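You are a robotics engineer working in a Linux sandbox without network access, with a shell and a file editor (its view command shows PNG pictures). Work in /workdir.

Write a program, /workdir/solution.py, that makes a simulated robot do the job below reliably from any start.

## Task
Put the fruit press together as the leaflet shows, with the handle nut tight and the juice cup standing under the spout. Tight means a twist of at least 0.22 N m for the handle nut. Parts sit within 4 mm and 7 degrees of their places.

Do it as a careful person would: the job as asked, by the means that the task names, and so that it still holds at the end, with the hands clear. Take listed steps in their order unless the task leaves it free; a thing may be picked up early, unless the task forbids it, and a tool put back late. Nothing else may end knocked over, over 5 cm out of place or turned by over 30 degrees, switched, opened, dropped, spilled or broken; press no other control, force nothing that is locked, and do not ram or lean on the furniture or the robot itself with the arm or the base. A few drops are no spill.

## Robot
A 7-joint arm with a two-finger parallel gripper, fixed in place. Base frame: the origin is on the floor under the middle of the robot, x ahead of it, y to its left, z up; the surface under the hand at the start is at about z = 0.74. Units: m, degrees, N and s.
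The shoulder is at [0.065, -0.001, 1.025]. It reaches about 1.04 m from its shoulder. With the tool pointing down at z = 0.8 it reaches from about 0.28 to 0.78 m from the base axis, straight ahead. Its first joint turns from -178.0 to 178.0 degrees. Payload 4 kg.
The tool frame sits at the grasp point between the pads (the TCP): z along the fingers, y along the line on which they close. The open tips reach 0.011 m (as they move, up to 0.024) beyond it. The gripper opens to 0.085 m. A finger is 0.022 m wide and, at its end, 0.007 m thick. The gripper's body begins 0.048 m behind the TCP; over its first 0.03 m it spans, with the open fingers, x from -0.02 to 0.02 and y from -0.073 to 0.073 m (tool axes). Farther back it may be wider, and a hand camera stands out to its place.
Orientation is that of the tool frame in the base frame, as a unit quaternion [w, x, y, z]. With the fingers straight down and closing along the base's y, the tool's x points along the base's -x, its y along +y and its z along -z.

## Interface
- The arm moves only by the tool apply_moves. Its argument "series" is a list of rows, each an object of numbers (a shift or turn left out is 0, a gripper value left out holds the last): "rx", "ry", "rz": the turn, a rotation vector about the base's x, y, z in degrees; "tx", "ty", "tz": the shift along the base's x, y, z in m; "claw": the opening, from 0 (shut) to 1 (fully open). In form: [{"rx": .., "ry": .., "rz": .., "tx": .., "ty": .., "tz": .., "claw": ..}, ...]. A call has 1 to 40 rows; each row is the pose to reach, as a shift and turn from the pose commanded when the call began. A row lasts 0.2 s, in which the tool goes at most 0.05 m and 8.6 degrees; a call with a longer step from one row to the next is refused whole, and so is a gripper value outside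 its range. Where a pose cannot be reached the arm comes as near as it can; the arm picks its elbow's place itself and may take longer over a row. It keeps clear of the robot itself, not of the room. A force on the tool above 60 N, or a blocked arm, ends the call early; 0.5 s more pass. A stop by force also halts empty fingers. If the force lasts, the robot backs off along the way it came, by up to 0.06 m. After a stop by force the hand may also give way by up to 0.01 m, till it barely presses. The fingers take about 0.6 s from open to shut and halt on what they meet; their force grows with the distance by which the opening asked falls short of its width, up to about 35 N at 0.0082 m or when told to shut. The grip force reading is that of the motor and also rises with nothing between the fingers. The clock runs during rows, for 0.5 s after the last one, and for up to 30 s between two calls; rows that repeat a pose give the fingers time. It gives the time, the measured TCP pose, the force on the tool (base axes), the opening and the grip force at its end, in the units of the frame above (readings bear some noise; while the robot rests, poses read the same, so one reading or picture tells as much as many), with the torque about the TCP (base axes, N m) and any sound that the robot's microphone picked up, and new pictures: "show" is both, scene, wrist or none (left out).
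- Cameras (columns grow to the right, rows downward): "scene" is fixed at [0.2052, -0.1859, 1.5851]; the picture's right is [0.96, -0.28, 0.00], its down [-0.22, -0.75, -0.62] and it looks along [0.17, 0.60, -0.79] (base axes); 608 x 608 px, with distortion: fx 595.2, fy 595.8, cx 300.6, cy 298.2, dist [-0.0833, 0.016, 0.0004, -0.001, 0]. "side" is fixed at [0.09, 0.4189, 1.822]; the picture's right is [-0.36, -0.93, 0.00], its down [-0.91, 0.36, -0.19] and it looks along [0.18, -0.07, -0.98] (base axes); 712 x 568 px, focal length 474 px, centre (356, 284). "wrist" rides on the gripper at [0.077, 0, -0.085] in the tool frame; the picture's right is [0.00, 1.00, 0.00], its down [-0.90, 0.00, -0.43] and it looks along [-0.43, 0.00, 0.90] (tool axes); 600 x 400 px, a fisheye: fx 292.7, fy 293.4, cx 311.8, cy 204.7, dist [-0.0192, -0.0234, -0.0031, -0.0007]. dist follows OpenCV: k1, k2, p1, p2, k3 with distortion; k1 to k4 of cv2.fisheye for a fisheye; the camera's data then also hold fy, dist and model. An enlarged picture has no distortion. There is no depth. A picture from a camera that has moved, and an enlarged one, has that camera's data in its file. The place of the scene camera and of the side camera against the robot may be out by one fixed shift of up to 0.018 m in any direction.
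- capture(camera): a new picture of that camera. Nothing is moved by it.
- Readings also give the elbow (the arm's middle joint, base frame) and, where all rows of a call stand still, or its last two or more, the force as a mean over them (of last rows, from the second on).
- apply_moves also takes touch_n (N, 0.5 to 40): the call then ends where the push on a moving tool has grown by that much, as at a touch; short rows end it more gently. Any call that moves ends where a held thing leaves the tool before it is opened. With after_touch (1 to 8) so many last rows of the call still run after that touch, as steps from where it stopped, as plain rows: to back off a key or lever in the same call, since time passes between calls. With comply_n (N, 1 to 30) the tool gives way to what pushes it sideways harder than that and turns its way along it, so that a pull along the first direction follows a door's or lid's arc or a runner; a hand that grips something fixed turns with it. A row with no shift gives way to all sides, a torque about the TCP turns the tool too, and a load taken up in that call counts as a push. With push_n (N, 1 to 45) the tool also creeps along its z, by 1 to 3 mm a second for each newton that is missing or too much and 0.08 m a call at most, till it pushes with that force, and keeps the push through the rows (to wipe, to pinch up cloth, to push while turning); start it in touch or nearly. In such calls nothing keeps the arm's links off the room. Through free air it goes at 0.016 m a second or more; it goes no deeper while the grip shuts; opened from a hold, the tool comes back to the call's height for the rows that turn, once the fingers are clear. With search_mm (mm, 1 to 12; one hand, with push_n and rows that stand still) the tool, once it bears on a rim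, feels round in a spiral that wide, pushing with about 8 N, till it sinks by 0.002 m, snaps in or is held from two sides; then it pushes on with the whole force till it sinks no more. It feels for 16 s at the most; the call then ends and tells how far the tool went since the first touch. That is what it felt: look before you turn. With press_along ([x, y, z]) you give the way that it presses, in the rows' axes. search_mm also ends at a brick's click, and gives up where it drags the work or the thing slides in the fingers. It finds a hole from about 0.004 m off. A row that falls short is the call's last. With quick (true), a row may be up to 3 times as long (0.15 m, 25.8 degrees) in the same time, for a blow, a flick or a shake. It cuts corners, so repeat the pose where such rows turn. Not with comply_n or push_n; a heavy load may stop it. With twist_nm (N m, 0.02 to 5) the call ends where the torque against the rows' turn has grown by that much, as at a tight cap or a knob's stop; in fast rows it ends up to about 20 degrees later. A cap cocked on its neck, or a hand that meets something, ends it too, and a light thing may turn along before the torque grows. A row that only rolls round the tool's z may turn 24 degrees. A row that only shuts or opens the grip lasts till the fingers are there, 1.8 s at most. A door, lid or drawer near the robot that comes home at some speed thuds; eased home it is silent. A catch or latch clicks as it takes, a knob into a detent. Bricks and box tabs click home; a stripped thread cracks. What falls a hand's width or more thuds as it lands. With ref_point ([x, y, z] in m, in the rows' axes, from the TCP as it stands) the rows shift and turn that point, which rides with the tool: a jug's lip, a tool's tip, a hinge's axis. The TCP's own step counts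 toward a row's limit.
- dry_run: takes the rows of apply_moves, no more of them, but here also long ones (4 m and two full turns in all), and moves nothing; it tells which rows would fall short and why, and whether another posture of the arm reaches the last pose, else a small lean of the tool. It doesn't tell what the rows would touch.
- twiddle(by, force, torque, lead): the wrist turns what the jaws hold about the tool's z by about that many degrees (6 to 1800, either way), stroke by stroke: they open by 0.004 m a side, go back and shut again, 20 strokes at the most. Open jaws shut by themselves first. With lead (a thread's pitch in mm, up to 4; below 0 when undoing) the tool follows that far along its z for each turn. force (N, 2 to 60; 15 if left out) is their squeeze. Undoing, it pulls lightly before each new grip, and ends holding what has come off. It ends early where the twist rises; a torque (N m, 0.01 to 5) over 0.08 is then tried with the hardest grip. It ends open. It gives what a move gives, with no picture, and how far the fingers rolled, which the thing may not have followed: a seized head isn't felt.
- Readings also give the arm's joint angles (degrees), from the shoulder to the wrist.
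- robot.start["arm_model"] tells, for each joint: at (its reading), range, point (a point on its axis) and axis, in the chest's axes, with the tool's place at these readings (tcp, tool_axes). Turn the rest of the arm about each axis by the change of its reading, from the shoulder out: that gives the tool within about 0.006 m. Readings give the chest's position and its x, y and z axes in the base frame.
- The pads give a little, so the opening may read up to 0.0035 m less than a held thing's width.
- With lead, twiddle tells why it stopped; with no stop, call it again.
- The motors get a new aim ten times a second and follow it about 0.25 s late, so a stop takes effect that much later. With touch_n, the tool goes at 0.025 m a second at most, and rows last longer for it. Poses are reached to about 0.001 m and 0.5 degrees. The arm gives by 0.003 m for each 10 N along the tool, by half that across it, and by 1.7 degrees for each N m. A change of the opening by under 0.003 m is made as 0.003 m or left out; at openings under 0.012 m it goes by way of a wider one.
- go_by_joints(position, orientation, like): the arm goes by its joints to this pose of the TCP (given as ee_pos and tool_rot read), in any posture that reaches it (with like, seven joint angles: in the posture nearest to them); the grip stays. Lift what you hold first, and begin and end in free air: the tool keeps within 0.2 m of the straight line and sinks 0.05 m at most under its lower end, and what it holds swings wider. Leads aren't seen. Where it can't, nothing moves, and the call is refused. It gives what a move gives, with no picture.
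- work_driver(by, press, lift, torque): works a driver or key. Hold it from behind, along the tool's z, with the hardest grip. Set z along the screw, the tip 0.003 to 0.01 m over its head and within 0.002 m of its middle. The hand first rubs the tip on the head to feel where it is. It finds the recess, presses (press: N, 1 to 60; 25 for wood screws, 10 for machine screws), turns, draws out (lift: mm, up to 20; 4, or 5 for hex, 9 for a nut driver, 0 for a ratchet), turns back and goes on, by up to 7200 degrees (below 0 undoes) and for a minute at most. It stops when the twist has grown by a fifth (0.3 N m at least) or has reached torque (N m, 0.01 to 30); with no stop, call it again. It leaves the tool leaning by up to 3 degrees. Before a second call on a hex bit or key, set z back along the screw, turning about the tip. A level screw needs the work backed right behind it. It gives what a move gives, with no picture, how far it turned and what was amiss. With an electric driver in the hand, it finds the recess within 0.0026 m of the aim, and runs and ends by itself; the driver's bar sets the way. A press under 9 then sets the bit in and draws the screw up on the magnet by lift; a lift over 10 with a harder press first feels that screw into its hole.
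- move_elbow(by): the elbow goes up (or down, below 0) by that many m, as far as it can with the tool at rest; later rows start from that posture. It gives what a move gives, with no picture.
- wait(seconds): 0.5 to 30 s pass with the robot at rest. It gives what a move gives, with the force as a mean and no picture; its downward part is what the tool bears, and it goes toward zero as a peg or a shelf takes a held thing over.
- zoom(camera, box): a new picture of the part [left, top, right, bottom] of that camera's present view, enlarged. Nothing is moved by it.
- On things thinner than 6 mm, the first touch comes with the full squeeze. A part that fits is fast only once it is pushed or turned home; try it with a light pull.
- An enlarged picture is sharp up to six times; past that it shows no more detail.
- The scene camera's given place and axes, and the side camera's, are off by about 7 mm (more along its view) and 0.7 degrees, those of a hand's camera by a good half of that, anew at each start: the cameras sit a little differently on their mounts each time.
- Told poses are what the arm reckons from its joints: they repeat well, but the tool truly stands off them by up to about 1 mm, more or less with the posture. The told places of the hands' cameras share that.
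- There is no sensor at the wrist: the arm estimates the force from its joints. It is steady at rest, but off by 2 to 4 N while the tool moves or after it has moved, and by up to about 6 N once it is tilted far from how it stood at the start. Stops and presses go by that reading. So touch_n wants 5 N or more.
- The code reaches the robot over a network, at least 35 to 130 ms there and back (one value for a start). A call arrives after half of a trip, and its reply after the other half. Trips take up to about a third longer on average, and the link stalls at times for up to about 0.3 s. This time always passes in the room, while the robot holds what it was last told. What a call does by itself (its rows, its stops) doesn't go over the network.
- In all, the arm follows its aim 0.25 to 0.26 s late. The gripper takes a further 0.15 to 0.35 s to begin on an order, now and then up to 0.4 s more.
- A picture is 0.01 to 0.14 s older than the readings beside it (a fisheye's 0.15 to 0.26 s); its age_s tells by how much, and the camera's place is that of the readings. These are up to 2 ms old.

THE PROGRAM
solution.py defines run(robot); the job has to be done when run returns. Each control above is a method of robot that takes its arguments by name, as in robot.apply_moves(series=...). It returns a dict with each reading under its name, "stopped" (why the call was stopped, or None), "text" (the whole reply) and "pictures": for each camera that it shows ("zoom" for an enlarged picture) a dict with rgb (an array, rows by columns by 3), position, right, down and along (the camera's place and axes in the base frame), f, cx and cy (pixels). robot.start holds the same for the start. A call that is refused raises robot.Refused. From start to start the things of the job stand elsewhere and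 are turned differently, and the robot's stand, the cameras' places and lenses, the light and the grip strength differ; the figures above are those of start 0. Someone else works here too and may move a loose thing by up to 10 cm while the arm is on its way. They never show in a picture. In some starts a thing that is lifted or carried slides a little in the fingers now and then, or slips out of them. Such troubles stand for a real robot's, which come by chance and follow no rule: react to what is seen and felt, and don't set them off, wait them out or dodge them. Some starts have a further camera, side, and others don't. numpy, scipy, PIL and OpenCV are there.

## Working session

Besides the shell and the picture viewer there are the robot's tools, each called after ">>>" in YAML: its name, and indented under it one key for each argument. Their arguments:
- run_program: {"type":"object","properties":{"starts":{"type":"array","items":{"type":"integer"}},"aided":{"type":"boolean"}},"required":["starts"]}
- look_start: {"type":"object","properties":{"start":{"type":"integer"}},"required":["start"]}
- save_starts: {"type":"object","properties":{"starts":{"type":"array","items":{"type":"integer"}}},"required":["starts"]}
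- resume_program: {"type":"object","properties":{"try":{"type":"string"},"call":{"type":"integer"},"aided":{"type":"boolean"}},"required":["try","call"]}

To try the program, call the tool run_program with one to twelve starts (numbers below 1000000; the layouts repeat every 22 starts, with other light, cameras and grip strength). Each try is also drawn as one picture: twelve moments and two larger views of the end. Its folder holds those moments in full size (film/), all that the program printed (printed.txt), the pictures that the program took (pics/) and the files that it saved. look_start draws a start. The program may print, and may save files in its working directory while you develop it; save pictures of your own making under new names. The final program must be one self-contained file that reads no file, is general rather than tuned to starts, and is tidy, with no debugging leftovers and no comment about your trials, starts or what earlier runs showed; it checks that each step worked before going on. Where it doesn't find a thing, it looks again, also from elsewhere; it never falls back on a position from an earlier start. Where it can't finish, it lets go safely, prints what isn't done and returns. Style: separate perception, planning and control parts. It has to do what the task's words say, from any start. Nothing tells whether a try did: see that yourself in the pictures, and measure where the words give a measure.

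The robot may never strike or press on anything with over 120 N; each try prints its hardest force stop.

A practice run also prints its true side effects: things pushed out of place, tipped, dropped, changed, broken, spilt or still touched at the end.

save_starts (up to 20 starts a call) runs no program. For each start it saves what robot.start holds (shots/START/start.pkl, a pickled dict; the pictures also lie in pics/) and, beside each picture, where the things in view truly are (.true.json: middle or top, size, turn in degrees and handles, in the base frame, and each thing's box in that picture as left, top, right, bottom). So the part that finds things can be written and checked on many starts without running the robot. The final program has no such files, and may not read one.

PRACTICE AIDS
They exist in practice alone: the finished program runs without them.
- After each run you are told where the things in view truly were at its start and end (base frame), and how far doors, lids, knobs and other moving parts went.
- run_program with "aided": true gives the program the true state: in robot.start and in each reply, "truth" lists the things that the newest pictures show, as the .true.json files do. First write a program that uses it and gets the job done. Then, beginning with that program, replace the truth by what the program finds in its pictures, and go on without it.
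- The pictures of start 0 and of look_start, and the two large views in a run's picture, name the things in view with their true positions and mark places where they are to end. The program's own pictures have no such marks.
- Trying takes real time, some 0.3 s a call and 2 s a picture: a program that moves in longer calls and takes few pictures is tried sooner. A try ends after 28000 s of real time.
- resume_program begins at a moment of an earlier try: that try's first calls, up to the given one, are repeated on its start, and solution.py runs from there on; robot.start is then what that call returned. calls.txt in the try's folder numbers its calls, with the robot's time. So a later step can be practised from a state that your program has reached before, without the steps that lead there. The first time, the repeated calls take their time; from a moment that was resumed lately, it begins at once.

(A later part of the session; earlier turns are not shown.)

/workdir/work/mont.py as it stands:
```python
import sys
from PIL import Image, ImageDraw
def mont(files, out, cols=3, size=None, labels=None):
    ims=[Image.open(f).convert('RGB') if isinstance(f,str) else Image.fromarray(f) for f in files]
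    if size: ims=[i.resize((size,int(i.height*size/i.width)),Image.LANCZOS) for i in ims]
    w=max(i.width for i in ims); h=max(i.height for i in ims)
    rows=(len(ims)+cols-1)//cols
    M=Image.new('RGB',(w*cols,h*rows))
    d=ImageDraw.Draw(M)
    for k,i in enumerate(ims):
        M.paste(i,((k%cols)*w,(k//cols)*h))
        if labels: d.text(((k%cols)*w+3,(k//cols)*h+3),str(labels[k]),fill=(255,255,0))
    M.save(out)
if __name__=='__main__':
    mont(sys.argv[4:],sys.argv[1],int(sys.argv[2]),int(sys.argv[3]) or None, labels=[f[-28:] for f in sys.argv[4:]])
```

>>> run_program:
  starts: [89,92,93,94,96,97,99,100,101,103,104,106]

```text
start 89: the program ran to its end; ended at 1324 s after 566 calls; force stops 0; side effects: none; picture: runs/028_start89/film.png
truly, at the start (base frame, m): press base middle [0.32, 0.529, 0.839], turned -42.0 degrees; socket ring middle [0.142, 0.838, 0.756], turned -47.0 degrees; top hoop middle [0.003, 0.737, 0.756], turned 133.0 degrees; stave middle [0.37, 0.326, 0.785], turned -46.0 degrees; stave middle [0.408, 0.286, 0.785], turned -46.0 degrees; stave middle [0.445, 0.246, 0.785], turned -46.0 degrees; stave middle [0.483, 0.206, 0.785], turned -46.0 degrees; stave middle [0.521, 0.167, 0.785], turned -46.0 degrees; stave middle [0.417, 0.371, 0.785], turned -46.0 degrees; stave middle [0.455, 0.331, 0.785], turned -46.0 degrees; stave middle [0.493, 0.291, 0.785], turned -46.0 degrees; stave middle [0.53, 0.251, 0.785], turned -46.0 degrees; stave middle [0.568, 0.211, 0.785], turned -46.0 degrees; drain disc middle [0.092, 0.613, 0.76], turned 93.0 degrees; pressing plate middle [0.192, 0.68, 0.762], turned 133.0 degrees; spacer block middle [0.482, 0.419, 0.756], turned 134.0 degrees
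truly, at the end (base frame, m): press base middle [0.32, 0.529, 0.839], turned -42.0 degrees; socket ring middle [0.343, 0.554, 0.82], turned -42.0 degrees; top hoop middle [0.343, 0.554, 0.884], turned 137.0 degrees; stave middle [0.388, 0.58, 0.852], turned -60.0 degrees; stave middle [0.395, 0.549, 0.852], turned 84.0 degrees; stave middle [0.382, 0.519, 0.852], turned 48.0 degrees; stave middle [0.354, 0.503, 0.852], turned 13.0 degrees; stave middle [0.322, 0.506, 0.852], turned 156.0 degrees; stave middle [0.363, 0.602, 0.852], turned -24.0 degrees; stave middle [0.332, 0.605, 0.852], turned -168.0 degrees; stave middle [0.304, 0.589, 0.852], turned -131.0 degrees; stave middle [0.291, 0.56, 0.852], turned 85.0 degrees; stave middle [0.297, 0.528, 0.852], turned 120.0 degrees; drain disc middle [0.342, 0.554, 0.824], turned 70.0 degrees; pressing plate middle [0.343, 0.554, 0.85], turned 104.0 degrees; spacer block middle [0.343, 0.555, 0.872], turned 121.0 degrees
Trying again: the pressing plate slipped out of the hand.
The press is assembled, the handle nut is tight and the cup stands under the spout.

start 92: the program ran to its end; ended at 1246 s after 559 calls; force stops 0; side effects: none; picture: runs/028_start92/film.png
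truly, at the start (base frame, m): press base middle [0.361, 0.403, 0.839], turned -47.0 degrees; socket ring middle [0.205, 0.737, 0.756], turned 131.0 degrees; top hoop middle [0.042, 0.615, 0.756], turned 135.0 degrees; stave middle [0.4, 0.216, 0.785], turned -45.0 degrees; stave middle [0.438, 0.177, 0.785], turned -45.0 degrees; stave middle [0.477, 0.138, 0.785], turned -45.0 degrees; stave middle [0.516, 0.099, 0.785], turned -45.0 degrees; stave middle [0.555, 0.06, 0.785], turned -45.0 degrees; stave middle [0.445, 0.262, 0.785], turned -45.0 degrees; stave middle [0.484, 0.223, 0.785], turned -45.0 degrees; stave middle [0.523, 0.184, 0.785], turned -45.0 degrees; stave middle [0.562, 0.145, 0.785], turned -45.0 degrees; stave middle [0.601, 0.106, 0.785], turned -45.0 degrees; drain disc middle [0.102, 0.462, 0.76], turned 64.0 degrees; pressing plate middle [0.203, 0.534, 0.762], turned -138.0 degrees; spacer block middle [0.466, 0.079, 0.755], turned -49.0 degrees
truly, at the end (base frame, m): press base middle [0.361, 0.403, 0.839], turned -47.0 degrees; socket ring middle [0.386, 0.427, 0.82], turned 133.0 degrees; top hoop middle [0.386, 0.427, 0.884], turned 134.0 degrees; stave middle [0.432, 0.45, 0.852], turned 115.0 degrees; stave middle [0.436, 0.418, 0.852], turned 79.0 degrees; stave middle [0.422, 0.389, 0.852], turned 44.0 degrees; stave middle [0.393, 0.376, 0.852], turned 8.0 degrees; stave middle [0.36, 0.381, 0.852], turned -29.0 degrees; stave middle [0.41, 0.472, 0.852], turned -29.0 degrees; stave middle [0.379, 0.479, 0.852], turned -172.0 degrees; stave middle [0.35, 0.465, 0.852], turned 44.0 degrees; stave middle [0.335, 0.437, 0.852], turned 80.0 degrees; stave middle [0.338, 0.405, 0.852], turned 116.0 degrees; drain disc middle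 [0.386, 0.426, 0.824], turned -6.0 degrees; pressing plate middle [0.386, 0.426, 0.85], turned -123.0 degrees; spacer block middle [0.386, 0.426, 0.904], turned 85.0 degrees
The stave was held up 11 mm above its seat.
The press is assembled, the handle nut is tight and the cup stands under the spout.

start 93: the program ran to its end; ended at 1260 s after 551 calls; force stops 0; side effects: none; picture: runs/028_start93/film.png
truly, at the start (base frame, m): press base middle [0.335, 0.494, 0.839], turned -46.0 degrees; socket ring middle [0.146, 0.788, 0.756], turned -151.0 degrees; top hoop middle [0.007, 0.651, 0.756], turned 135.0 degrees; stave middle [0.359, 0.236, 0.785], turned -45.0 degrees; stave middle [0.398, 0.197, 0.785], turned -45.0 degrees; stave middle [0.437, 0.158, 0.785], turned -45.0 degrees; stave middle [0.476, 0.119, 0.785], turned -45.0 degrees; stave middle [0.515, 0.081, 0.785], turned -45.0 degrees; stave middle [0.405, 0.282, 0.785], turned -45.0 degrees; stave middle [0.444, 0.243, 0.785], turned -45.0 degrees; stave middle [0.483, 0.204, 0.785], turned -45.0 degrees; stave middle [0.522, 0.166, 0.785], turned -45.0 degrees; stave middle [0.56, 0.127, 0.785], turned -45.0 degrees; drain disc middle [0.091, 0.517, 0.76], turned 45.0 degrees; pressing plate middle [0.198, 0.601, 0.762], turned 135.0 degrees; spacer block middle [0.458, 0.351, 0.756], turned 46.0 degrees
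truly, at the end (base frame, m): press base middle [0.335, 0.494, 0.839], turned -46.0 degrees; socket ring middle [0.359, 0.518, 0.82], turned 134.0 degrees; top hoop middle [0.359, 0.519, 0.884], turned 134.0 degrees; stave middle [0.405, 0.542, 0.852], turned 117.0 degrees; stave middle [0.411, 0.51, 0.852], turned 80.0 degrees; stave middle [0.395, 0.482, 0.852], turned 44.0 degrees; stave middle [0.367, 0.467, 0.852], turned 8.0 degrees; stave middle [0.335, 0.472, 0.852], turned -28.0 degrees; stave middle [0.383, 0.565, 0.852], turned -27.0 degrees; stave middle [0.352, 0.57, 0.852], turned -172.0 degrees; stave middle [0.323, 0.556, 0.852], turned 45.0 degrees; stave middle [0.307, 0.528, 0.852], turned 80.0 degrees; stave middle [0.313, 0.495, 0.852], turned 116.0 degrees; drain disc middle [0.359, 0.518, 0.824], turned -5.0 degrees; pressing plate middle [0.359, 0.517, 0.85], turned 152.0 degrees; spacer block middle [0.359, 0.518, 0.872], turned 66.0 degrees
The press is assembled, the handle nut is tight and the cup stands under the spout.

start 94: the program ran to its end; ended at 1327 s after 588 calls; force stops 0; side effects: none; picture: runs/028_start94/film.png
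truly, at the start (base frame, m): press base middle [0.371, 0.434, 0.839], turned -38.0 degrees; socket ring middle [0.177, 0.774, 0.756], turned -171.0 degrees; top hoop middle [0.042, 0.615, 0.756], turned 135.0 degrees; stave middle [0.4, 0.216, 0.785], turned -45.0 degrees; stave middle [0.438, 0.177, 0.785], turned -45.0 degrees; stave middle [0.477, 0.138, 0.785], turned -45.0 degrees; stave middle [0.516, 0.099, 0.785], turned -45.0 degrees; stave middle [0.555, 0.06, 0.785], turned -45.0 degrees; stave middle [0.445, 0.262, 0.785], turned -45.0 degrees; stave middle [0.484, 0.223, 0.785], turned -45.0 degrees; stave middle [0.523, 0.184, 0.785], turned -45.0 degrees; stave middle [0.562, 0.145, 0.785], turned -45.0 degrees; stave middle [0.601, 0.106, 0.785], turned -45.0 degrees; drain disc middle [0.083, 0.476, 0.76], turned 134.0 degrees; pressing plate middle [0.233, 0.566, 0.762], turned 135.0 degrees; spacer block middle [0.5, 0.329, 0.756], turned 86.0 degrees
truly, at the end (base frame, m): press base middle [0.371, 0.434, 0.839], turned -38.0 degrees; socket ring middle [0.392, 0.462, 0.82], turned 142.0 degrees; top hoop middle [0.393, 0.462, 0.884], turned 142.0 degrees; stave middle [0.436, 0.491, 0.852], turned 124.0 degrees; stave middle [0.445, 0.46, 0.852], turned 88.0 degrees; stave middle [0.434, 0.43, 0.852], turned 52.0 degrees; stave middle [0.407, 0.412, 0.852], turned 15.0 degrees; stave middle [0.375, 0.413, 0.852], turned -20.0 degrees; stave middle [0.41, 0.511, 0.852], turned -20.0 degrees; stave middle [0.378, 0.512, 0.852], turned -164.0 degrees; stave middle [0.352, 0.494, 0.852], turned 52.0 degrees; stave middle [0.34, 0.464, 0.852], turned 88.0 degrees; stave middle [0.349, 0.433, 0.852], turned 124.0 degrees; drain disc middle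 [0.392, 0.462, 0.824], turned 51.0 degrees; pressing plate middle [0.392, 0.462, 0.85], turned 120.0 degrees; spacer block middle [0.392, 0.462, 0.872], turned 94.0 degrees
Trying again: the stave slipped out of the hand.
The stave was held up 11 mm above its seat.
The stave was held up 12 mm above its seat.
The stave was held up 12 mm above its seat.
The press is assembled, the handle nut is tight and the cup stands under the spout.

start 96: the program ran to its end; ended at 1311 s after 572 calls; force stops 0; side effects: none; picture: runs/028_start96/film.png
truly, at the start (base frame, m): press base middle [0.372, 0.435, 0.839], turned -45.0 degrees; socket ring middle [0.136, 0.773, 0.756], turned 138.0 degrees; top hoop middle [0.079, 0.602, 0.756], turned 134.0 degrees; stave middle [0.4, 0.216, 0.785], turned -45.0 degrees; stave middle [0.438, 0.177, 0.785], turned -45.0 degrees; stave middle [0.477, 0.138, 0.785], turned -45.0 degrees; stave middle [0.516, 0.099, 0.785], turned -45.0 degrees; stave middle [0.555, 0.06, 0.785], turned -45.0 degrees; stave middle [0.445, 0.262, 0.785], turned -45.0 degrees; stave middle [0.484, 0.223, 0.785], turned -45.0 degrees; stave middle [0.523, 0.184, 0.785], turned -45.0 degrees; stave middle [0.562, 0.145, 0.785], turned -45.0 degrees; stave middle [0.601, 0.106, 0.785], turned -45.0 degrees; drain disc middle [0.165, 0.476, 0.76], turned -27.0 degrees; pressing plate middle [0.276, 0.608, 0.762], turned 169.0 degrees; spacer block middle [0.347, 0.192, 0.754], turned -170.0 degrees
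truly, at the end (base frame, m): press base middle [0.372, 0.435, 0.839], turned -45.0 degrees; socket ring middle [0.396, 0.459, 0.82], turned 134.0 degrees; top hoop middle [0.396, 0.459, 0.884], turned 133.0 degrees; stave middle [0.443, 0.482, 0.852], turned 116.0 degrees; stave middle [0.447, 0.45, 0.852], turned 80.0 degrees; stave middle [0.433, 0.421, 0.852], turned 44.0 degrees; stave middle [0.404, 0.407, 0.852], turned 8.0 degrees; stave middle [0.372, 0.413, 0.852], turned -28.0 degrees; stave middle [0.421, 0.504, 0.852], turned -28.0 degrees; stave middle [0.389, 0.51, 0.852], turned 8.0 degrees; stave middle [0.36, 0.496, 0.852], turned 44.0 degrees; stave middle [0.345, 0.467, 0.852], turned 80.0 degrees; stave middle [0.349, 0.436, 0.852], turned 116.0 degrees; drain disc middle [0.396, 0.459, 0.824], turned -127.0 degrees; pressing plate middle [0.396, 0.458, 0.85], turned -176.0 degrees; spacer block middle [0.396, 0.459, 0.888], turned 99.0 degrees
Trying again: the socket ring slipped out of the hand.
Trying again: the drain disc slipped out of the hand.
The press is assembled, the handle nut is tight and the cup stands under the spout.

start 97: the program ran to its end; ended at 1271 s after 556 calls; force stops 0; side effects: none; picture: runs/028_start97/film.png
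truly, at the start (base frame, m): press base middle [0.363, 0.34, 0.839], turned -45.0 degrees; socket ring middle [0.129, 0.713, 0.756], turned -82.0 degrees; top hoop middle [0.042, 0.544, 0.756], turned 135.0 degrees; stave middle [0.39, 0.144, 0.785], turned -46.0 degrees; stave middle [0.428, 0.104, 0.785], turned -46.0 degrees; stave middle [0.466, 0.064, 0.785], turned -46.0 degrees; stave middle [0.504, 0.024, 0.785], turned -46.0 degrees; stave middle [0.541, -0.016, 0.785], turned -46.0 degrees; stave middle [0.437, 0.188, 0.785], turned -46.0 degrees; stave middle [0.475, 0.149, 0.785], turned -46.0 degrees; stave middle [0.513, 0.109, 0.785], turned -46.0 degrees; stave middle [0.551, 0.069, 0.785], turned -46.0 degrees; stave middle [0.589, 0.029, 0.785], turned -46.0 degrees; drain disc middle [0.12, 0.405, 0.76], turned -18.0 degrees; pressing plate middle [0.233, 0.495, 0.762], turned 135.0 degrees; spacer block middle [0.489, 0.211, 0.756], turned -6.0 degrees
truly, at the end (base frame, m): press base middle [0.363, 0.34, 0.839], turned -45.0 degrees; socket ring middle [0.388, 0.364, 0.82], turned -45.0 degrees; top hoop middle [0.389, 0.363, 0.884], turned 135.0 degrees; stave middle [0.435, 0.388, 0.852], turned 117.0 degrees; stave middle [0.44, 0.356, 0.852], turned 81.0 degrees; stave middle [0.425, 0.326, 0.852], turned 45.0 degrees; stave middle [0.397, 0.312, 0.852], turned 9.0 degrees; stave middle [0.365, 0.317, 0.852], turned -27.0 degrees; stave middle [0.412, 0.41, 0.852], turned -27.0 degrees; stave middle [0.38, 0.415, 0.852], turned -171.0 degrees; stave middle [0.351, 0.4, 0.852], turned 45.0 degrees; stave middle [0.337, 0.371, 0.852], turned 81.0 degrees; stave middle [0.342, 0.34, 0.852], turned 117.0 degrees; drain disc middle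 [0.387, 0.364, 0.824], turned -122.0 degrees; pressing plate middle [0.387, 0.364, 0.85], turned 136.0 degrees; spacer block middle [0.388, 0.364, 0.872], turned -5.0 degrees
The press is assembled, the handle nut is tight and the cup stands under the spout.

start 99: the program ran to its end; ended at 1264 s after 556 calls; force stops 0; side effects: none; picture: runs/028_start99/film.png
truly, at the start (base frame, m): press base middle [0.327, 0.38, 0.839], turned -44.0 degrees; socket ring middle [0.122, 0.737, 0.756], turned 113.0 degrees; top hoop middle [-0.026, 0.619, 0.756], turned -53.0 degrees; stave middle [0.374, 0.186, 0.785], turned -46.0 degrees; stave middle [0.412, 0.146, 0.785], turned -46.0 degrees; stave middle [0.45, 0.106, 0.785], turned -46.0 degrees; stave middle [0.488, 0.067, 0.785], turned -46.0 degrees; stave middle [0.526, 0.027, 0.785], turned -46.0 degrees; stave middle [0.421, 0.231, 0.785], turned -46.0 degrees; stave middle [0.459, 0.191, 0.785], turned -46.0 degrees; stave middle [0.497, 0.151, 0.785], turned -46.0 degrees; stave middle [0.535, 0.112, 0.785], turned -46.0 degrees; stave middle [0.573, 0.072, 0.785], turned -46.0 degrees; drain disc middle [0.085, 0.474, 0.76], turned 49.0 degrees; pressing plate middle [0.209, 0.57, 0.762], turned 33.0 degrees; spacer block middle [0.479, 0.307, 0.756], turned 50.0 degrees
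truly, at the end (base frame, m): press base middle [0.327, 0.38, 0.839], turned -44.0 degrees; socket ring middle [0.35, 0.404, 0.82], turned 135.0 degrees; top hoop middle [0.351, 0.405, 0.884], turned -54.0 degrees; stave middle [0.397, 0.427, 0.852], turned 117.0 degrees; stave middle [0.402, 0.396, 0.852], turned 81.0 degrees; stave middle [0.387, 0.367, 0.852], turned 44.0 degrees; stave middle [0.359, 0.353, 0.852], turned 9.0 degrees; stave middle [0.326, 0.358, 0.852], turned -27.0 degrees; stave middle [0.375, 0.45, 0.852], turned -26.0 degrees; stave middle [0.343, 0.456, 0.852], turned -171.0 degrees; stave middle [0.313, 0.441, 0.852], turned 45.0 degrees; stave middle [0.299, 0.412, 0.852], turned 81.0 degrees; stave middle [0.304, 0.38, 0.852], turned 117.0 degrees; drain disc middle [0.351, 0.404, 0.824], turned -41.0 degrees; pressing plate middle [0.35, 0.404, 0.85], turned 48.0 degrees; spacer block middle [0.351, 0.405, 0.872], turned 21.0 degrees
The press is assembled, the handle nut is tight and the cup stands under the spout.

start 100: the program ran to its end; ended at 1230 s after 550 calls; force stops 0; side effects: none; picture: runs/028_start100/film.png
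truly, at the start (base frame, m): press base middle [0.384, 0.435, 0.839], turned -46.0 degrees; socket ring middle [0.177, 0.721, 0.756], turned -45.0 degrees; top hoop middle [0.042, 0.615, 0.756], turned 135.0 degrees; stave middle [0.399, 0.219, 0.785], turned -45.0 degrees; stave middle [0.438, 0.18, 0.785], turned -45.0 degrees; stave middle [0.477, 0.142, 0.785], turned -45.0 degrees; stave middle [0.517, 0.103, 0.785], turned -45.0 degrees; stave middle [0.556, 0.065, 0.785], turned -45.0 degrees; stave middle [0.445, 0.265, 0.785], turned -45.0 degrees; stave middle [0.484, 0.227, 0.785], turned -45.0 degrees; stave middle [0.523, 0.188, 0.785], turned -45.0 degrees; stave middle [0.562, 0.15, 0.785], turned -45.0 degrees; stave middle [0.601, 0.111, 0.785], turned -45.0 degrees; drain disc middle [0.132, 0.453, 0.76], turned 21.0 degrees; pressing plate middle [0.233, 0.566, 0.762], turned 135.0 degrees; spacer block middle [0.384, 0.158, 0.754], turned 59.0 degrees
truly, at the end (base frame, m): press base middle [0.384, 0.435, 0.839], turned -46.0 degrees; socket ring middle [0.409, 0.459, 0.82], turned -46.0 degrees; top hoop middle [0.41, 0.459, 0.884], turned 134.0 degrees; stave middle [0.456, 0.482, 0.852], turned 116.0 degrees; stave middle [0.461, 0.45, 0.852], turned 80.0 degrees; stave middle [0.446, 0.421, 0.852], turned 44.0 degrees; stave middle [0.417, 0.407, 0.852], turned 8.0 degrees; stave middle [0.385, 0.413, 0.852], turned -28.0 degrees; stave middle [0.434, 0.505, 0.852], turned -28.0 degrees; stave middle [0.402, 0.511, 0.852], turned 8.0 degrees; stave middle [0.374, 0.497, 0.852], turned 44.0 degrees; stave middle [0.358, 0.469, 0.852], turned 80.0 degrees; stave middle [0.363, 0.436, 0.852], turned 116.0 degrees; drain disc middle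 [0.409, 0.459, 0.824], turned -70.0 degrees; pressing plate middle [0.409, 0.459, 0.85], turned 151.0 degrees; spacer block middle [0.41, 0.459, 0.888], turned -18.0 degrees
The press is assembled, the handle nut is tight and the cup stands under the spout.

start 101: the program ran to its end; ended at 1237 s after 547 calls; force stops 0; side effects: none; picture: runs/028_start101/film.png
truly, at the start (base frame, m): press base middle [0.278, 0.493, 0.839], turned -38.0 degrees; socket ring middle [0.122, 0.856, 0.756], turned 141.0 degrees; top hoop middle [-0.039, 0.786, 0.756], turned 138.0 degrees; stave middle [0.362, 0.331, 0.785], turned -48.0 degrees; stave middle [0.4, 0.29, 0.785], turned -48.0 degrees; stave middle [0.437, 0.25, 0.785], turned -48.0 degrees; stave middle [0.474, 0.209, 0.785], turned -48.0 degrees; stave middle [0.511, 0.169, 0.785], turned -48.0 degrees; stave middle [0.41, 0.375, 0.785], turned -48.0 degrees; stave middle [0.448, 0.334, 0.785], turned -48.0 degrees; stave middle [0.485, 0.294, 0.785], turned -48.0 degrees; stave middle [0.522, 0.253, 0.785], turned -48.0 degrees; stave middle [0.559, 0.212, 0.785], turned -48.0 degrees; drain disc middle [0.059, 0.589, 0.76], turned 135.0 degrees; pressing plate middle [0.198, 0.672, 0.762], turned 135.0 degrees; spacer block middle [0.476, 0.421, 0.756], turned 132.0 degrees
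truly, at the end (base frame, m): press base middle [0.278, 0.493, 0.839], turned -38.0 degrees; socket ring middle [0.299, 0.52, 0.82], turned 142.0 degrees; top hoop middle [0.298, 0.52, 0.884], turned 115.0 degrees; stave middle [0.341, 0.55, 0.852], turned -55.0 degrees; stave middle [0.351, 0.519, 0.852], turned 89.0 degrees; stave middle [0.34, 0.489, 0.852], turned 52.0 degrees; stave middle [0.313, 0.47, 0.852], turned -163.0 degrees; stave middle [0.281, 0.471, 0.852], turned 161.0 degrees; stave middle [0.316, 0.57, 0.852], turned -20.0 degrees; stave middle [0.283, 0.57, 0.852], turned -164.0 degrees; stave middle [0.258, 0.552, 0.852], turned -128.0 degrees; stave middle [0.246, 0.521, 0.852], turned 89.0 degrees; stave middle [0.255, 0.49, 0.852], turned 124.0 degrees; drain disc middle [0.299, 0.52, 0.824], turned 116.0 degrees; pressing plate middle [0.299, 0.52, 0.85], turned 137.0 degrees; spacer block middle [0.299, 0.52, 0.872], turned -155.0 degrees
The press is assembled, the handle nut is tight and the cup stands under the spout.

start 103: the program ran to its end; ended at 1722 s after 439 calls; force stops 0; side effects: none; picture: runs/028_start103/film.png
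truly, at the start (base frame, m): press base middle [0.39, 0.46, 0.839], turned -48.0 degrees; socket ring middle [0.146, 0.819, 0.756], turned -136.0 degrees; top hoop middle [0.078, 0.651, 0.756], turned 135.0 degrees; stave middle [0.435, 0.251, 0.785], turned -45.0 degrees; stave middle [0.474, 0.212, 0.785], turned -45.0 degrees; stave middle [0.513, 0.173, 0.785], turned -45.0 degrees; stave middle [0.552, 0.134, 0.785], turned -45.0 degrees; stave middle [0.59, 0.095, 0.785], turned -45.0 degrees; stave middle [0.481, 0.297, 0.785], turned -45.0 degrees; stave middle [0.52, 0.258, 0.785], turned -45.0 degrees; stave middle [0.559, 0.219, 0.785], turned -45.0 degrees; stave middle [0.598, 0.18, 0.785], turned -45.0 degrees; stave middle [0.636, 0.141, 0.785], turned -45.0 degrees; drain disc middle [0.144, 0.486, 0.76], turned 138.0 degrees; pressing plate middle [0.293, 0.624, 0.762], turned -159.0 degrees; spacer block middle [0.569, 0.301, 0.756], turned 63.0 degrees
truly, at the end (base frame, m): press base middle [0.39, 0.46, 0.839], turned -48.0 degrees; socket ring middle [0.415, 0.483, 0.82], turned 133.0 degrees; top hoop middle [0.078, 0.651, 0.756], turned 135.0 degrees; stave middle [0.462, 0.505, 0.852], turned 115.0 degrees; stave middle [0.466, 0.473, 0.853], turned 79.0 degrees; stave middle [0.38, 0.522, 0.853], turned 43.0 degrees; stave middle [0.364, 0.493, 0.853], turned 79.0 degrees; stave middle [0.368, 0.461, 0.853], turned 114.0 degrees; stave middle [0.441, 0.528, 0.852], turned -29.0 degrees; stave middle [0.41, 0.535, 0.853], turned 9.0 degrees; stave middle [0.401, 0.39, 0.759], turned 91.0 degrees; stave middle [0.45, 0.445, 0.853], turned 43.0 degrees; stave middle [0.421, 0.432, 0.853], turned 7.0 degrees; drain disc middle [0.415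, 0.483, 0.824], turned 154.0 degrees; pressing plate middle [0.293, 0.624, 0.762], turned -159.0 degrees; spacer block middle [0.569, 0.301, 0.756], turned 63.0 degrees
Trying again: the stave slipped out of the hand.
Trying again: the stave slipped out of the hand.
Trying again: the stave isn't where it was seen.
Trying again: the stave isn't where it was seen.
Trying again: the stave isn't where it was seen.
Trying again: the stave isn't where it was seen.
Trying again: the fingers didn't close on the stave.
Trying again: the stave can't be taken as planned.
Trying again: the stave isn't where it was seen.
Trying again: the fingers didn't close on the stave.
Trying again: the stave isn't where it was seen.
Trying again: the stave can't be taken as planned.
Trying again: the stave isn't where it was seen.
Stopped: there is no stave that the hand can get at.
Not done: stave, top hoop, pressing plate, spacer block, spacer block, spacer block, washer, handle nut, juice cup

start 104: the program ran to its end; ended at 1330 s after 556 calls; force stops 0; side effects: none; picture: runs/028_start104/film.png
truly, at the start (base frame, m): press base middle [0.348, 0.421, 0.839], turned -48.0 degrees; socket ring middle [0.09, 0.726, 0.756], turned -32.0 degrees; top hoop middle [0.007, 0.58, 0.756], turned 135.0 degrees; stave middle [0.373, 0.181, 0.785], turned -44.0 degrees; stave middle [0.412, 0.143, 0.785], turned -44.0 degrees; stave middle [0.451, 0.104, 0.785], turned -44.0 degrees; stave middle [0.491, 0.066, 0.785], turned -44.0 degrees; stave middle [0.53, 0.028, 0.785], turned -44.0 degrees; stave middle [0.418, 0.228, 0.785], turned -44.0 degrees; stave middle [0.457, 0.189, 0.785], turned -44.0 degrees; stave middle [0.497, 0.151, 0.785], turned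 -44.0 degrees; stave middle [0.536, 0.113, 0.785], turned -44.0 degrees; stave middle [0.576, 0.074, 0.785], turned -44.0 degrees; drain disc middle [0.07, 0.425, 0.76], turned -43.0 degrees; pressing plate middle [0.156, 0.545, 0.762], turned -137.0 degrees; spacer block middle [0.435, 0.294, 0.756], turned -46.0 degrees
truly, at the end (base frame, m): press base middle [0.348, 0.421, 0.839], turned -48.0 degrees; socket ring middle [0.373, 0.443, 0.82], turned -47.0 degrees; top hoop middle [0.374, 0.443, 0.884], turned 132.0 degrees; stave middle [0.421, 0.465, 0.852], turned 115.0 degrees; stave middle [0.425, 0.433, 0.852], turned 79.0 degrees; stave middle [0.409, 0.405, 0.852], turned 43.0 degrees; stave middle [0.379, 0.391, 0.852], turned 7.0 degrees; stave middle [0.347, 0.398, 0.852], turned -29.0 degrees; stave middle [0.399, 0.488, 0.852], turned -29.0 degrees; stave middle [0.367, 0.495, 0.852], turned 7.0 degrees; stave middle [0.338, 0.481, 0.852], turned 43.0 degrees; stave middle [0.322, 0.454, 0.852], turned 78.0 degrees; stave middle [0.326, 0.422, 0.852], turned 115.0 degrees; drain disc middle [0.373, 0.444, 0.824], turned -133.0 degrees; pressing plate middle [0.372, 0.444, 0.85], turned -122.0 degrees; spacer block middle [0.373, 0.444, 0.872], turned -13.0 degrees
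The press is assembled, the handle nut is tight and the cup stands under the spout.

start 106: the program ran to its end; ended at 1463 s after 608 calls; force stops 0; side effects: none; picture: runs/028_start106/film.png
truly, at the start (base frame, m): press base middle [0.239, 0.45, 0.839], turned -43.0 degrees; socket ring middle [0.078, 0.789, 0.756], turned -122.0 degrees; top hoop middle [-0.064, 0.651, 0.756], turned 135.0 degrees; stave middle [0.289, 0.27, 0.785], turned -47.0 degrees; stave middle [0.326, 0.23, 0.785], turned -47.0 degrees; stave middle [0.364, 0.189, 0.785], turned -47.0 degrees; stave middle [0.401, 0.149, 0.785], turned -47.0 degrees; stave middle [0.438, 0.109, 0.785], turned -47.0 degrees; stave middle [0.336, 0.314, 0.785], turned -47.0 degrees; stave middle [0.374, 0.274, 0.785], turned -47.0 degrees; stave middle [0.411, 0.233, 0.785], turned -47.0 degrees; stave middle [0.449, 0.193, 0.785], turned -47.0 degrees; stave middle [0.486, 0.153, 0.785], turned -47.0 degrees; drain disc middle [0.035, 0.523, 0.76], turned 135.0 degrees; pressing plate middle [0.127, 0.601, 0.762], turned 135.0 degrees; spacer block middle [0.389, 0.351, 0.756], turned -138.0 degrees
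truly, at the end (base frame, m): press base middle [0.239, 0.45, 0.839], turned -43.0 degrees; socket ring middle [0.262, 0.474, 0.82], turned 137.0 degrees; top hoop middle [0.262, 0.475, 0.884], turned 68.0 degrees; stave middle [0.252, 0.525, 0.852], turned -169.0 degrees; stave middle [0.224, 0.51, 0.852], turned -133.0 degrees; stave middle [0.21, 0.481, 0.852], turned -97.0 degrees; stave middle [0.217, 0.449, 0.852], turned 117.0 degrees; stave middle [0.272, 0.424, 0.852], turned 11.0 degrees; stave middle [0.285, 0.522, 0.852], turned -25.0 degrees; stave middle [0.308, 0.5, 0.852], turned 119.0 degrees; stave middle [0.314, 0.468, 0.852], turned 83.0 degrees; stave middle [0.3, 0.438, 0.852], turned 47.0 degrees; stave middle [0.24, 0.427, 0.852], turned -25.0 degrees; drain disc middle [0.262, 0.474, 0.824], turned 132.0 degrees; pressing plate middle [0.261, 0.474, 0.85], turned 115.0 degrees; spacer block middle [0.262, 0.475, 0.872], turned -115.0 degrees
Trying again: the stave slipped out of the hand.
The press is assembled, the handle nut is tight and the cup stands under the spout.
```

```bash
cd /workdir; ls runs/028_start89/film; for s in 89 92 93 94 96 97 99 100 101 104 106; do echo "== $s $(grep wound runs/028_start$s/log.txt | tail -1 | cut -c1-120)"; done; grep -n "STEP" runs/028_start103/log.txt | tail -3; awk '/STEP 11/{f=1} f' runs/028_start103/log.txt | grep -E " X |confirm |fallen #|plan |gripped|> " | cut -c1-220 | head -90
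```

```text
00_0s.png
01_47s.png
02_97s.png
03_159s.png
04_227s.png
05_323s.png
06_404s.png
07_560s.png
08_785s.png
09_969s.png
10_1136s.png
11_1324s.png
== 89 [1259|c537]   wound 160.0 True left -0.9 yaw 10 F[-1.5, -0.2, 0.4] M[0.11, -0.28, -0.18] q[72, 48, 24, 52, -18, 82, -13]
== 92 [1201|c534]   wound 260.0 True left -0.5 yaw 168 F[0.8, 0.5, -1.4] M[0.08, -0.49, 0.05] q[47, 36, -9, 75, 6, 69, 97] gap
== 93 [1214|c526]   wound 270.0 True left -0.8 yaw -26 F[2.6, -0.3, 2.9] M[-0.14, 0.52, 0.2] q[58, 44, -4, 59, 3, 77, 93] gap 
== 94 [1280|c563]   wound 260.0 True left -0.4 yaw 24 F[0.8, 0.1, 0.2] M[-0.02, 0.09, -0.08] q[44, 41, -20, 67, 13, 74, 110] g
== 96 [1264|c547]   wound 260.0 True left -0.7 yaw -11 F[0.0, 2.0, -1.6] M[-0.47, -0.07, 0.15] q[52, 40, -4, 67, 3, 73, 100] g
== 97 [1224|c530]   wound 260.0 True left -0.9 yaw 136 F[-0.4, 0.6, 0.1] M[-0.04, -0.19, 0.18] q[49, 29, 2, 86, -1, 65, 88] ga
== 99 [1211|c527]   wound 250.0 True left -0.6 yaw -14 F[-0.9, -0.7, 1.2] M[0.49, -0.13, -0.1] q[47, 31, -11, 84, 6, 66, 92] g
== 100 [1178|c525]   wound 270.0 True left -0.6 yaw 35 F[0.5, -0.4, 2.5] M[0.1, 0.12, 0.23] q[46, 41, -13, 65, 9, 74, 128] gap 
== 101 [1190|c522]   wound 270.0 True left -1.1 yaw -17 F[0.9, -0.7, -0.5] M[0.5, -0.12, 0.2] q[64, 40, -3, 66, 2, 73, 95] gap 
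== 104 [1282|c531]   wound 270.0 True left -0.5 yaw -0 F[1.6, 2.0, 1.0] M[-0.19, -0.14, 0.32] q[50, 36, -9, 74, 6, 70, 107] gap
== 106 [1415|c583]   wound 260.0 True left -1.1 yaw 6 F[-0.2, -1.5, 0.7] M[0.21, -0.32, -0.04] q[61, 33, -10, 80, 6, 68, 98] ga
174:[639|c226] STEP 9 stave
189:[694|c244] STEP 10 stave
204:[745|c262] STEP 11 stave
[745|c262]   > search
[766|c264]   v090 fallen #8 x1 stave 11s ['[353.4 366.2 742.3] y91.3 t73.2 q0.43']
[773|c266]   v091 fallen #9 x2 stave 6s ['[350.4 306.9 756.0] y133.2 t93.9 q0.46', '[367.3 306.2 756.4] y-137.9 t95.1 q0.53', '[353.0 322.0 789.0] y-46.6 t99.9 q0.51', '[294.9 394.6 771.8] y42.4 t100.2 q0.53']
[773|c266]   confirm False [353.4 366.2 742.3] y91.3 t73.2 -> None
[782|c268]   v092 fallen #10 x1 stave 6s ['[404.5 357.2 760.0] y134.9 t78.0 q0.53', '[288.7 383.9 769.1] y80.3 t104.8 q0.43']
[789|c270]   v093 fallen #11 x2 stave 7s ['[364.9 302.7 754.9] y-137.5 t89.1 q0.48', '[405.1 352.0 752.9] y-47.0 t87.7 q0.50']
[789|c270]   confirm False [404.5 357.2 760.0] y134.9 t78.0 -> None
[798|c272]   v094 fallen #12 x2 stave 6s ['[366.6 305.0 756.3] y-137.2 t95.6 q0.44', '[349.9 365.2 754.3] y91.1 t80.3 q0.45']
[798|c272]   confirm False [288.7 383.9 769.1] y80.3 t104.8 -> None
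[806|c274]   v095 fallen #13 x1 stave 6s ['[361.9 383.1 749.5] y101.1 t70.0 q0.46']
[814|c276]   v096 fallen #14 x2 stave 10s ['[365.9 304.9 753.6] y-137.6 t87.4 q0.58', '[399.9 361.5 765.8] y132.0 t89.0 q0.53', '[322.3 335.2 767.6] y132.2 t91.4 q0.42']
[814|c276]   confirm True [361.9 383.1 749.5] y101.1 t70.0 -> [365.9 304.9 753.6] y-137.6 t87.4 q0.58
[814|c276]   > search
[834|c278]   v097 fallen #15 x1 stave 6s ['[412.7 358.9 749.7] y67.0 t80.3 q0.43', '[360.9 388.2 744.5] y105.0 t71.4 q0.42']
[843|c280]   v098 fallen #16 x2 stave 9s ['[407.1 355.4 747.1] y134.0 t82.9 q0.48', '[296.7 393.9 771.3] y-137.5 t84.7 q0.48', '[422.5 377.4 802.4] y-45.4 t72.3 q0.52']
[843|c280]   confirm False [412.7 358.9 749.7] y67.0 t80.3 -> None
[854|c282]   v099 fallen #17 x2 stave 9s ['[395.5 369.7 763.3] y132.3 t80.3 q0.40', '[362.9 313.8 774.5] y-137.5 t107.4 q0.64', '[335.9 332.7 810.3] y128.3 t97.6 q0.50', '[341.6 334.1 762.9] y42.5 t92.6 q0.50']
[854|c282]   confirm True [360.9 388.2 744.5] y105.0 t71.4 -> [362.9 313.8 774.5] y-137.5 t107.4 q0.64
[868|c284]   X approach the stave isn't where it was seen
[868|c284]   > search
[874|c286]   v101 fallen #18 x1 stave 6s ['[360.9 371.3 756.4] y-97.6 t83.8 q0.42']
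[881|c288]   v102 fallen #19 x2 stave 6s ['[309.4 369.2 763.6] y-137.5 t72.9 q0.57', '[350.3 305.1 750.9] y132.5 t90.2 q0.47']
[881|c288]   confirm True [360.9 371.3 756.4] y-97.6 t83.8 -> [309.4 369.2 763.6] y-137.5 t72.9 q0.57
[894|c290]   X approach the stave isn't where it was seen
[894|c290]   > search
[899|c292]   v104 fallen #20 x1 stave 5s ['[355.0 365.1 756.9] y-88.7 t92.6 q0.40', '[348.0 306.2 758.9] y-46.7 t93.9 q0.56', '[363.7 378.1 756.4] y91.9 t86.9 q0.41']
[907|c294]   v105 fallen #21 x2 stave 6s ['[350.2 303.4 748.1] y131.6 t87.2 q0.40', '[375.3 309.8 776.4] y42.6 t86.0 q0.65']
[907|c294]   confirm True [355.0 365.1 756.9] y-88.7 t92.6 -> [375.3 309.8 776.4] y42.6 t86.0 q0.65
[919|c296]   X approach the stave isn't where it was seen
[919|c296]   > search
[926|c298]   v107 fallen #22 x1 stave 6s ['[413.8 359.7 757.0] y70.6 t81.4 q0.41', '[289.4 376.8 766.8] y91.9 t102.1 q0.43']
[934|c300]   v108 fallen #23 x2 stave 8s ['[369.3 305.4 753.7] y-137.0 t90.9 q0.63', '[351.4 305.7 754.5] y133.3 t95.2 q0.47', '[356.5 313.6 775.3] y-47.5 t91.2 q0.49']
[934|c300]   confirm True [413.8 359.7 757.0] y70.6 t81.4 -> [369.3 305.4 753.7] y-137.0 t90.9 q0.63
[934|c300]   > search
[957|c302]   v109 fallen #24 x1 stave 6s ['[316.1 359.7 759.3] y-139.3 t75.3 q0.58', '[291.0 374.8 774.9] y-83.5 t104.8 q0.42']
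[965|c304]   v110 fallen #25 x2 stave 10s ['[364.9 303.7 768.6] y-138.1 t91.7 q0.47', '[351.4 367.0 755.9] y-88.8 t88.8 q0.41']
[965|c304]   confirm False [316.1 359.7 759.3] y-139.3 t75.3 -> None
[977|c306]   v111 fallen #26 x2 stave 7s ['[365.6 305.9 755.7] y-137.5 t91.3 q0.57', '[296.8 386.1 774.3] y42.3 t89.0 q0.42', '[403.8 358.1 757.0] y-47.4 t83.3 q0.61']
[977|c306]   confirm True [291.0 374.8 774.9] y-83.5 t104.8 -> [365.6 305.9 755.7] y-137.5 t91.3 q0.57
[977|c306]   > search
[1003|c308]   v112 fallen #27 x1 stave 6s ['[413.9 361.5 758.4] y-110.0 t81.3 q0.40']
[1010|c310]   v113 fallen #28 x2 stave 7s ['[369.5 305.6 757.1] y-135.8 t93.0 q0.56', '[351.0 306.0 755.7] y133.0 t95.2 q0.52', '[300.9 389.0 770.7] y-137.5 t82.3 q0.46']
[1010|c310]   confirm True [413.9 361.5 758.4] y-110.0 t81.3 -> [369.5 305.6 757.1] y-135.8 t93.0 q0.56
[1010|c310]   > search
[1032|c312]   v114 fallen #29 x1 stave 6s ['[404.3 355.2 755.9] y-49.8 t85.3 q0.50', '[424.9 365.7 769.0] y-89.3 t82.2 q0.43', '[322.1 336.2 777.3] y-49.4 t95.7 q0.56', '[363.5 385.8 749.4] y99.6 t79.5 q0.42']
[1041|c314]   v115 fallen #30 x2 stave 11s ['[316.3 358.9 754.8] y-137.4 t90.2 q0.58']
[1041|c314]   confirm True [404.3 355.2 755.9] y-49.8 t85.3 -> [316.3 358.9 754.8] y-137.4 t90.2 q0.58
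[1070|c318]   plan L90- w73 dep9 d0 c5.7 PARK tw 0.0 q [58, 32, 2, 123, 27, 15, -38]
[1081|c322]   X grip the fingers didn't close on the stave
[1081|c322]   > search
[1086|c325]   v118 fallen #31 x1 stave 5s ['[403.7 357.6 775.8] y-49.6 t86.1 q0.52', '[342.2 380.2 759.9] y-110.3 t97.3 q0.45', '[287.1 382.5 765.3] y85.5 t101.2 q0.43']
[1094|c327]   v119 fallen #32 x2 stave 7s ['[365.6 303.1 744.3] y-137.3 t76.8 q0.44']
[1094|c327]   confirm False [403.7 357.6 775.8] y-49.6 t86.1 -> None
[1102|c329]   v120 fallen #33 x2 stave 10s ['[370.5 307.7 760.2] y44.3 t96.2 q0.63', '[351.1 306.1 757.2] y133.1 t97.0 q0.47', '[346.0 337.6 767.1] y42.6 t91.5 q0.48', '[413.0 365.4 769.1] y-45.4 t74.5 q0.52']
[1102|c329]   confirm True [342.2 380.2 759.9] y-110.3 t97.3 -> [370.5 307.7 760.2] y44.3 t96.2 q0.63
[1102|c329]   > search
[1130|c331]   v121 fallen #34 x1 stave 6s ['[413.3 356.2 775.2] y69.5 t81.6 q0.41', '[321.6 335.5 764.9] y-47.9 t93.7 q0.55', '[362.8 376.6 746.6] y-86.2 t78.6 q0.46', '[316.3 359.7 759.0] y-139.8 t75.0 q0.57']
[1138|c333]   v122 fallen #35 x2 stave 12s ['[340.0 334.7 753.6] y42.5 t83.6 q0.47', '[406.5 354.2 755.4] y-49.2 t95.9 q0.40']
[1138|c333]   confirm False [413.3 356.2 775.2] y69.5 t81.6 -> None
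[1152|c335]   v123 fallen #36 x2 stave 6s ['[320.8 335.7 756.1] y131.6 t94.0 q0.46', '[339.2 333.2 750.2] y42.7 t88.1 q0.42', '[364.7 307.6 757.0] y42.6 t68.8 q0.55']
[1152|c335]   confirm True [321.6 335.5 764.9] y-47.9 t93.7 -> [364.7 307.6 757.0] y42.6 t68.8 q0.55
[1167|c337]   X approach the stave can't be taken as planned
[1167|c337]   > search
[1174|c339]   v125 fallen #37 x1 stave 6s ['[393.2 368.8 762.4] y133.3 t92.6 q0.45', '[348.0 364.6 767.3] y91.1 t75.9 q0.44']
[1182|c341]   v126 fallen #38 x2 stave 8s ['[318.9 360.3 768.2] y42.6 t96.7 q0.65', '[291.5 388.9 763.1] y42.4 t99.7 q0.53', '[349.2 304.3 753.4] y132.7 t90.3 q0.52']
[1182|c341]   confirm True [393.2 368.8 762.4] y133.3 t92.6 -> [318.9 360.3 768.2] y42.6 t96.7 q0.65
[1194|c343]   X approach the stave isn't where it was seen
[1194|c343]   > search
[1200|c345]   v128 fallen #39 x1 stave 6s ['[403.6 357.0 765.7] y-47.8 t86.4 q0.53', '[362.2 388.1 747.9] y-81.2 t78.4 q0.43', '[321.6 335.6 761.4] y-48.4 t95.8 q0.59', '[428.2 365.8 771.4] y91.0 t86.8 q0.44']
[1209|c347]   v129 fallen #40 x2 stave 6s ['[365.8 303.6 748.4] y-137.5 t77.6 q0.46', '[350.5 303.1 756.7] y135.0 t95.5 q0.65', '[343.2 329.2 752.4] y42.5 t76.4 q0.44']
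[1209|c347]   confirm True [403.6 357.0 765.7] y-47.8 t86.4 -> [350.5 303.1 756.7] y135.0 t95.5 q0.65
[1209|c347]   > search
[1235|c349]   v130 fallen #41 x1 stave 6s ['[347.9 307.4 767.3] y-49.0 t96.1 q0.52']
[1243|c351]   v131 fallen #42 x2 stave 8s ['[349.8 303.4 750.5] y131.4 t88.7 q0.41', '[368.5 303.2 754.5] y-135.0 t80.0 q0.44', '[343.2 367.7 754.6] y-89.4 t80.0 q0.42', '[292.5 387.8 753.7] y41.0 t87.4 q0.40']
[1243|c351]   confirm False [347.9 307.4 767.3] y-49.0 t96.1 -> None
[1253|c353]   v132 fallen #43 x1 stave 5s ['[407.3 359.0 769.8] y132.4 t78.8 q0.52', '[344.0 380.9 763.3] y-111.5 t100.4 q0.41', '[318.4 359.9 762.3] y40.0 t76.2 q0.53']
[1260|c355]   v133 fallen #44 x2 stave 7s ['[350.1 303.2 751.9] y131.1 t86.0 q0.49', '[366.4 304.2 755.2] y43.0 t89.1 q0.55']
[1260|c355]   confirm True [407.3 359.0 769.8] y132.4 t78.8 -> [366.4 304.2 755.2] y43.0 t89.1 q0.55
[1288|c360]   plan L93+ w73 dep9 d0 c6.6 PARK tw 0.0 q [55, 33, 3, 118, 6, 19, -7]
[1299|c364]   X grip the fingers didn't close on the stave
[1299|c364]   > search
[1305|c367]   v136 fallen #45 x1 stave 5s ['[364.1 303.8 760.1] y32.9 t76.2 q0.40', '[413.6 358.7 770.2] y68.1 t81.0 q0.40', '[362.7 377.1 768.0] y-81.4 t69.6 q0.40']
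[1312|c369]   v137 fallen #46 x2 stave 8s ['[404.8 354.2 763.4] y-48.3 t93.7 q0.47']
[1312|c369]   confirm False [364.1 303.8 760.1] y32.9 t76.2 -> None
[1322|c371]   v138 fallen #47 x2 stave 9s ['[341.8 330.4 748.9] y-137.4 t81.8 q0.47', '[406.8 355.1 753.6] y-47.9 t91.1 q0.48']
[1322|c371]   confirm False [413.6 358.7 770.2] y68.1 t81.0 -> None
[1334|c373]   v139 fallen #48 x2 stave 8s ['[341.5 314.3 756.9] y131.5 t98.0 q0.40', '[365.3 307.0 758.6] y-137.4 t95.2 q0.63']
[1334|c373]   confirm True [362.7 377.1 768.0] y-81.4 t69.6 -> [365.3 307.0 758.6] y-137.4 t95.2 q0.63
[1334|c373]   > search
[1357|c375]   v140 fallen #49 x1 stave 5s ['[347.7 306.2 752.1] y129.5 t89.9 q0.42', '[372.0 391.5 758.7] y-50.0 t88.9 q0.41']
```

View /workdir/runs/028_start103/film.png

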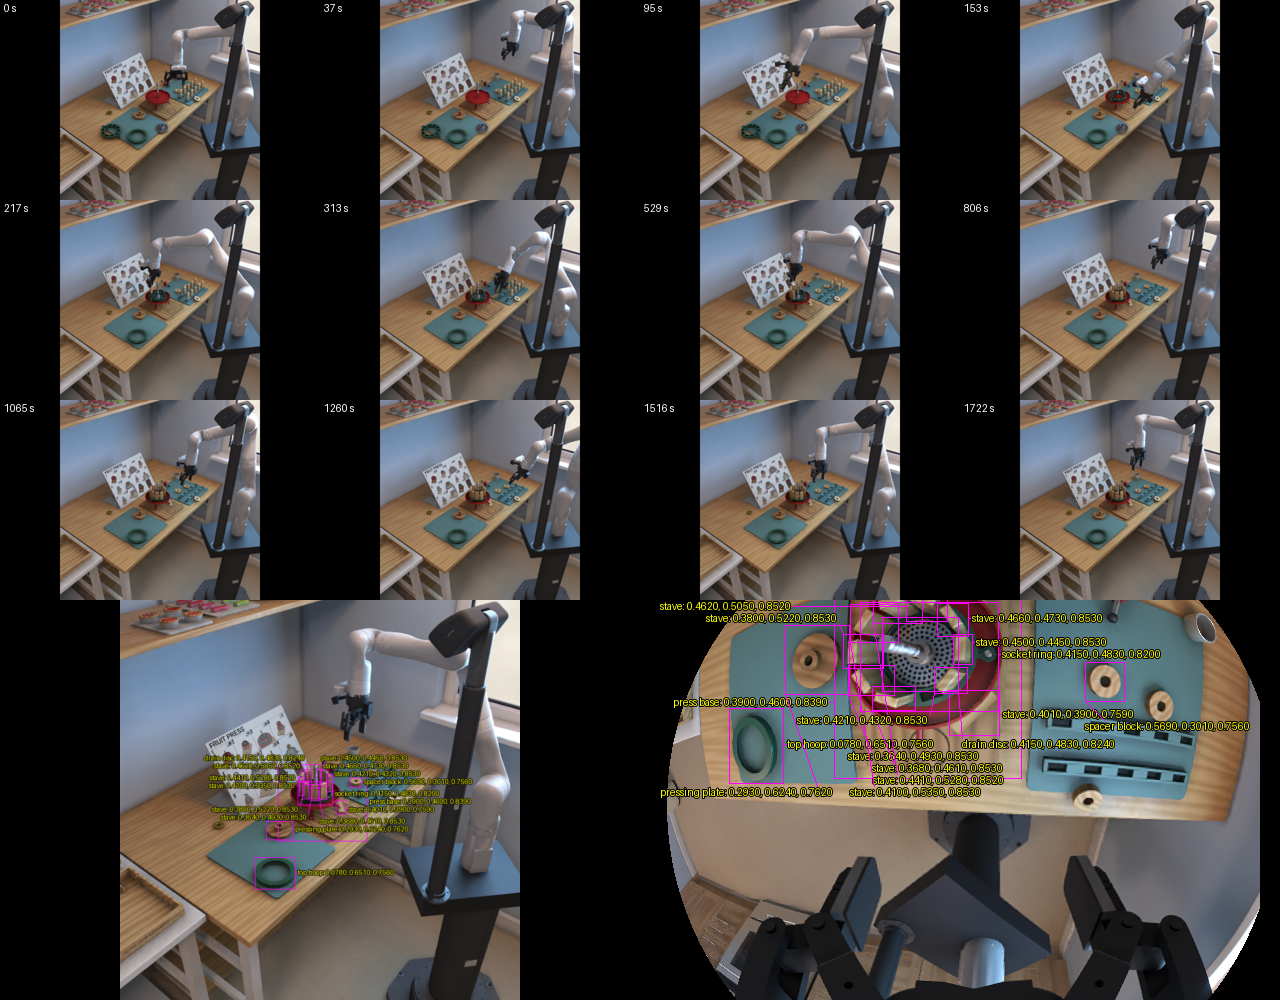

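```bash
cd /workdir/work; python3 mont.py m.png 4 420 $(for v in 090 091 092 093 094 095 096 097 098 099 101 102; do echo ../runs/028_start103/fits/v$v.jpg; done); grep -n -B2 -A25 "slipped" ../runs/028_start103/log.txt | grep -E "slipped|fallen|confirm|STEP|plan" | cut -c1-200 | head -30
```

```text
76:[285|c111]   X move the stave slipped out of the hand
78-[289|c113]   v031 fallen #1 x1 stave 5s ['[517.4 307.4 763.5] y-78.3 t95.7 q0.92', '[460.8 497.5 857.5] y112.2 t6.3 q0.42']
79-[296|c115]   v032 fallen #2 x2 stave 12s ['[517.2 308.7 766.6] y-17.4 t95.8 q0.70']
80-[296|c115]   confirm True [517.4 307.4 763.5] y-78.3 t95.7 -> [517.2 308.7 766.6] y-17.4 t95.8 q0.70
83-[313|c119]   plan L52- w10 dep18 d0 c7.1 tw 0.0 q [12, 58, -9, 70, -28, 71, 128]
95-[342|c133] STEP 5 stave
98-[356|c138]   plan L10+ w10 dep7 d0 c1.5 tw 0.0 q [64, 37, 45, 103, -22, 47, -56]
116:[403|c160]   X move the stave slipped out of the hand
118-[406|c162]   v049 fallen #3 x1 stave 7s ['[435.2 374.8 820.7] y-105.9 t82.6 q0.46', '[368.9 325.9 856.7] y-44.4 t107.9 q0.52', '[337.6 343.9 817.2] y-51.1 t107.4 q0.46']
119-[415|c164]   v050 fallen #4 x2 stave 15s ['[347.9 308.4 766.4] y-47.5 t90.4 q0.54']
120-[415|c164]   confirm False [435.2 374.8 820.7] y-105.9 t82.6 -> None
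121-[428|c166]   v051 fallen #5 x2 stave 14s ['[348.6 367.4 822.2] y-91.3 t85.5 q0.57']
122-[428|c166]   confirm True [368.9 325.9 856.7] y-44.4 t107.9 -> [348.6 367.4 822.2] y-91.3 t85.5 q0.57
127-[458|c170]   v053 fallen #6 x1 stave 7s ['[425.4 380.4 823.7] y-98.0 t83.1 q0.53', '[345.7 390.7 766.1] y87.1 t101.1 q0.64']
128-[466|c172]   v054 fallen #7 x2 stave 12s ['[406.8 354.0 746.7] y133.0 t82.0 q0.56', '[368.1 307.2 758.4] y-133.5 t96.9 q0.46']
129-[466|c172]   confirm True [425.4 380.4 823.7] y-98.0 t83.1 -> [406.8 354.0 746.7] y133.0 t82.0 q0.56
132-[504|c176]   plan L10+ w10 dep7 d0 c1.4 tw 0.0 q [52, 37, 38, 100, -18, 46, -54]
```

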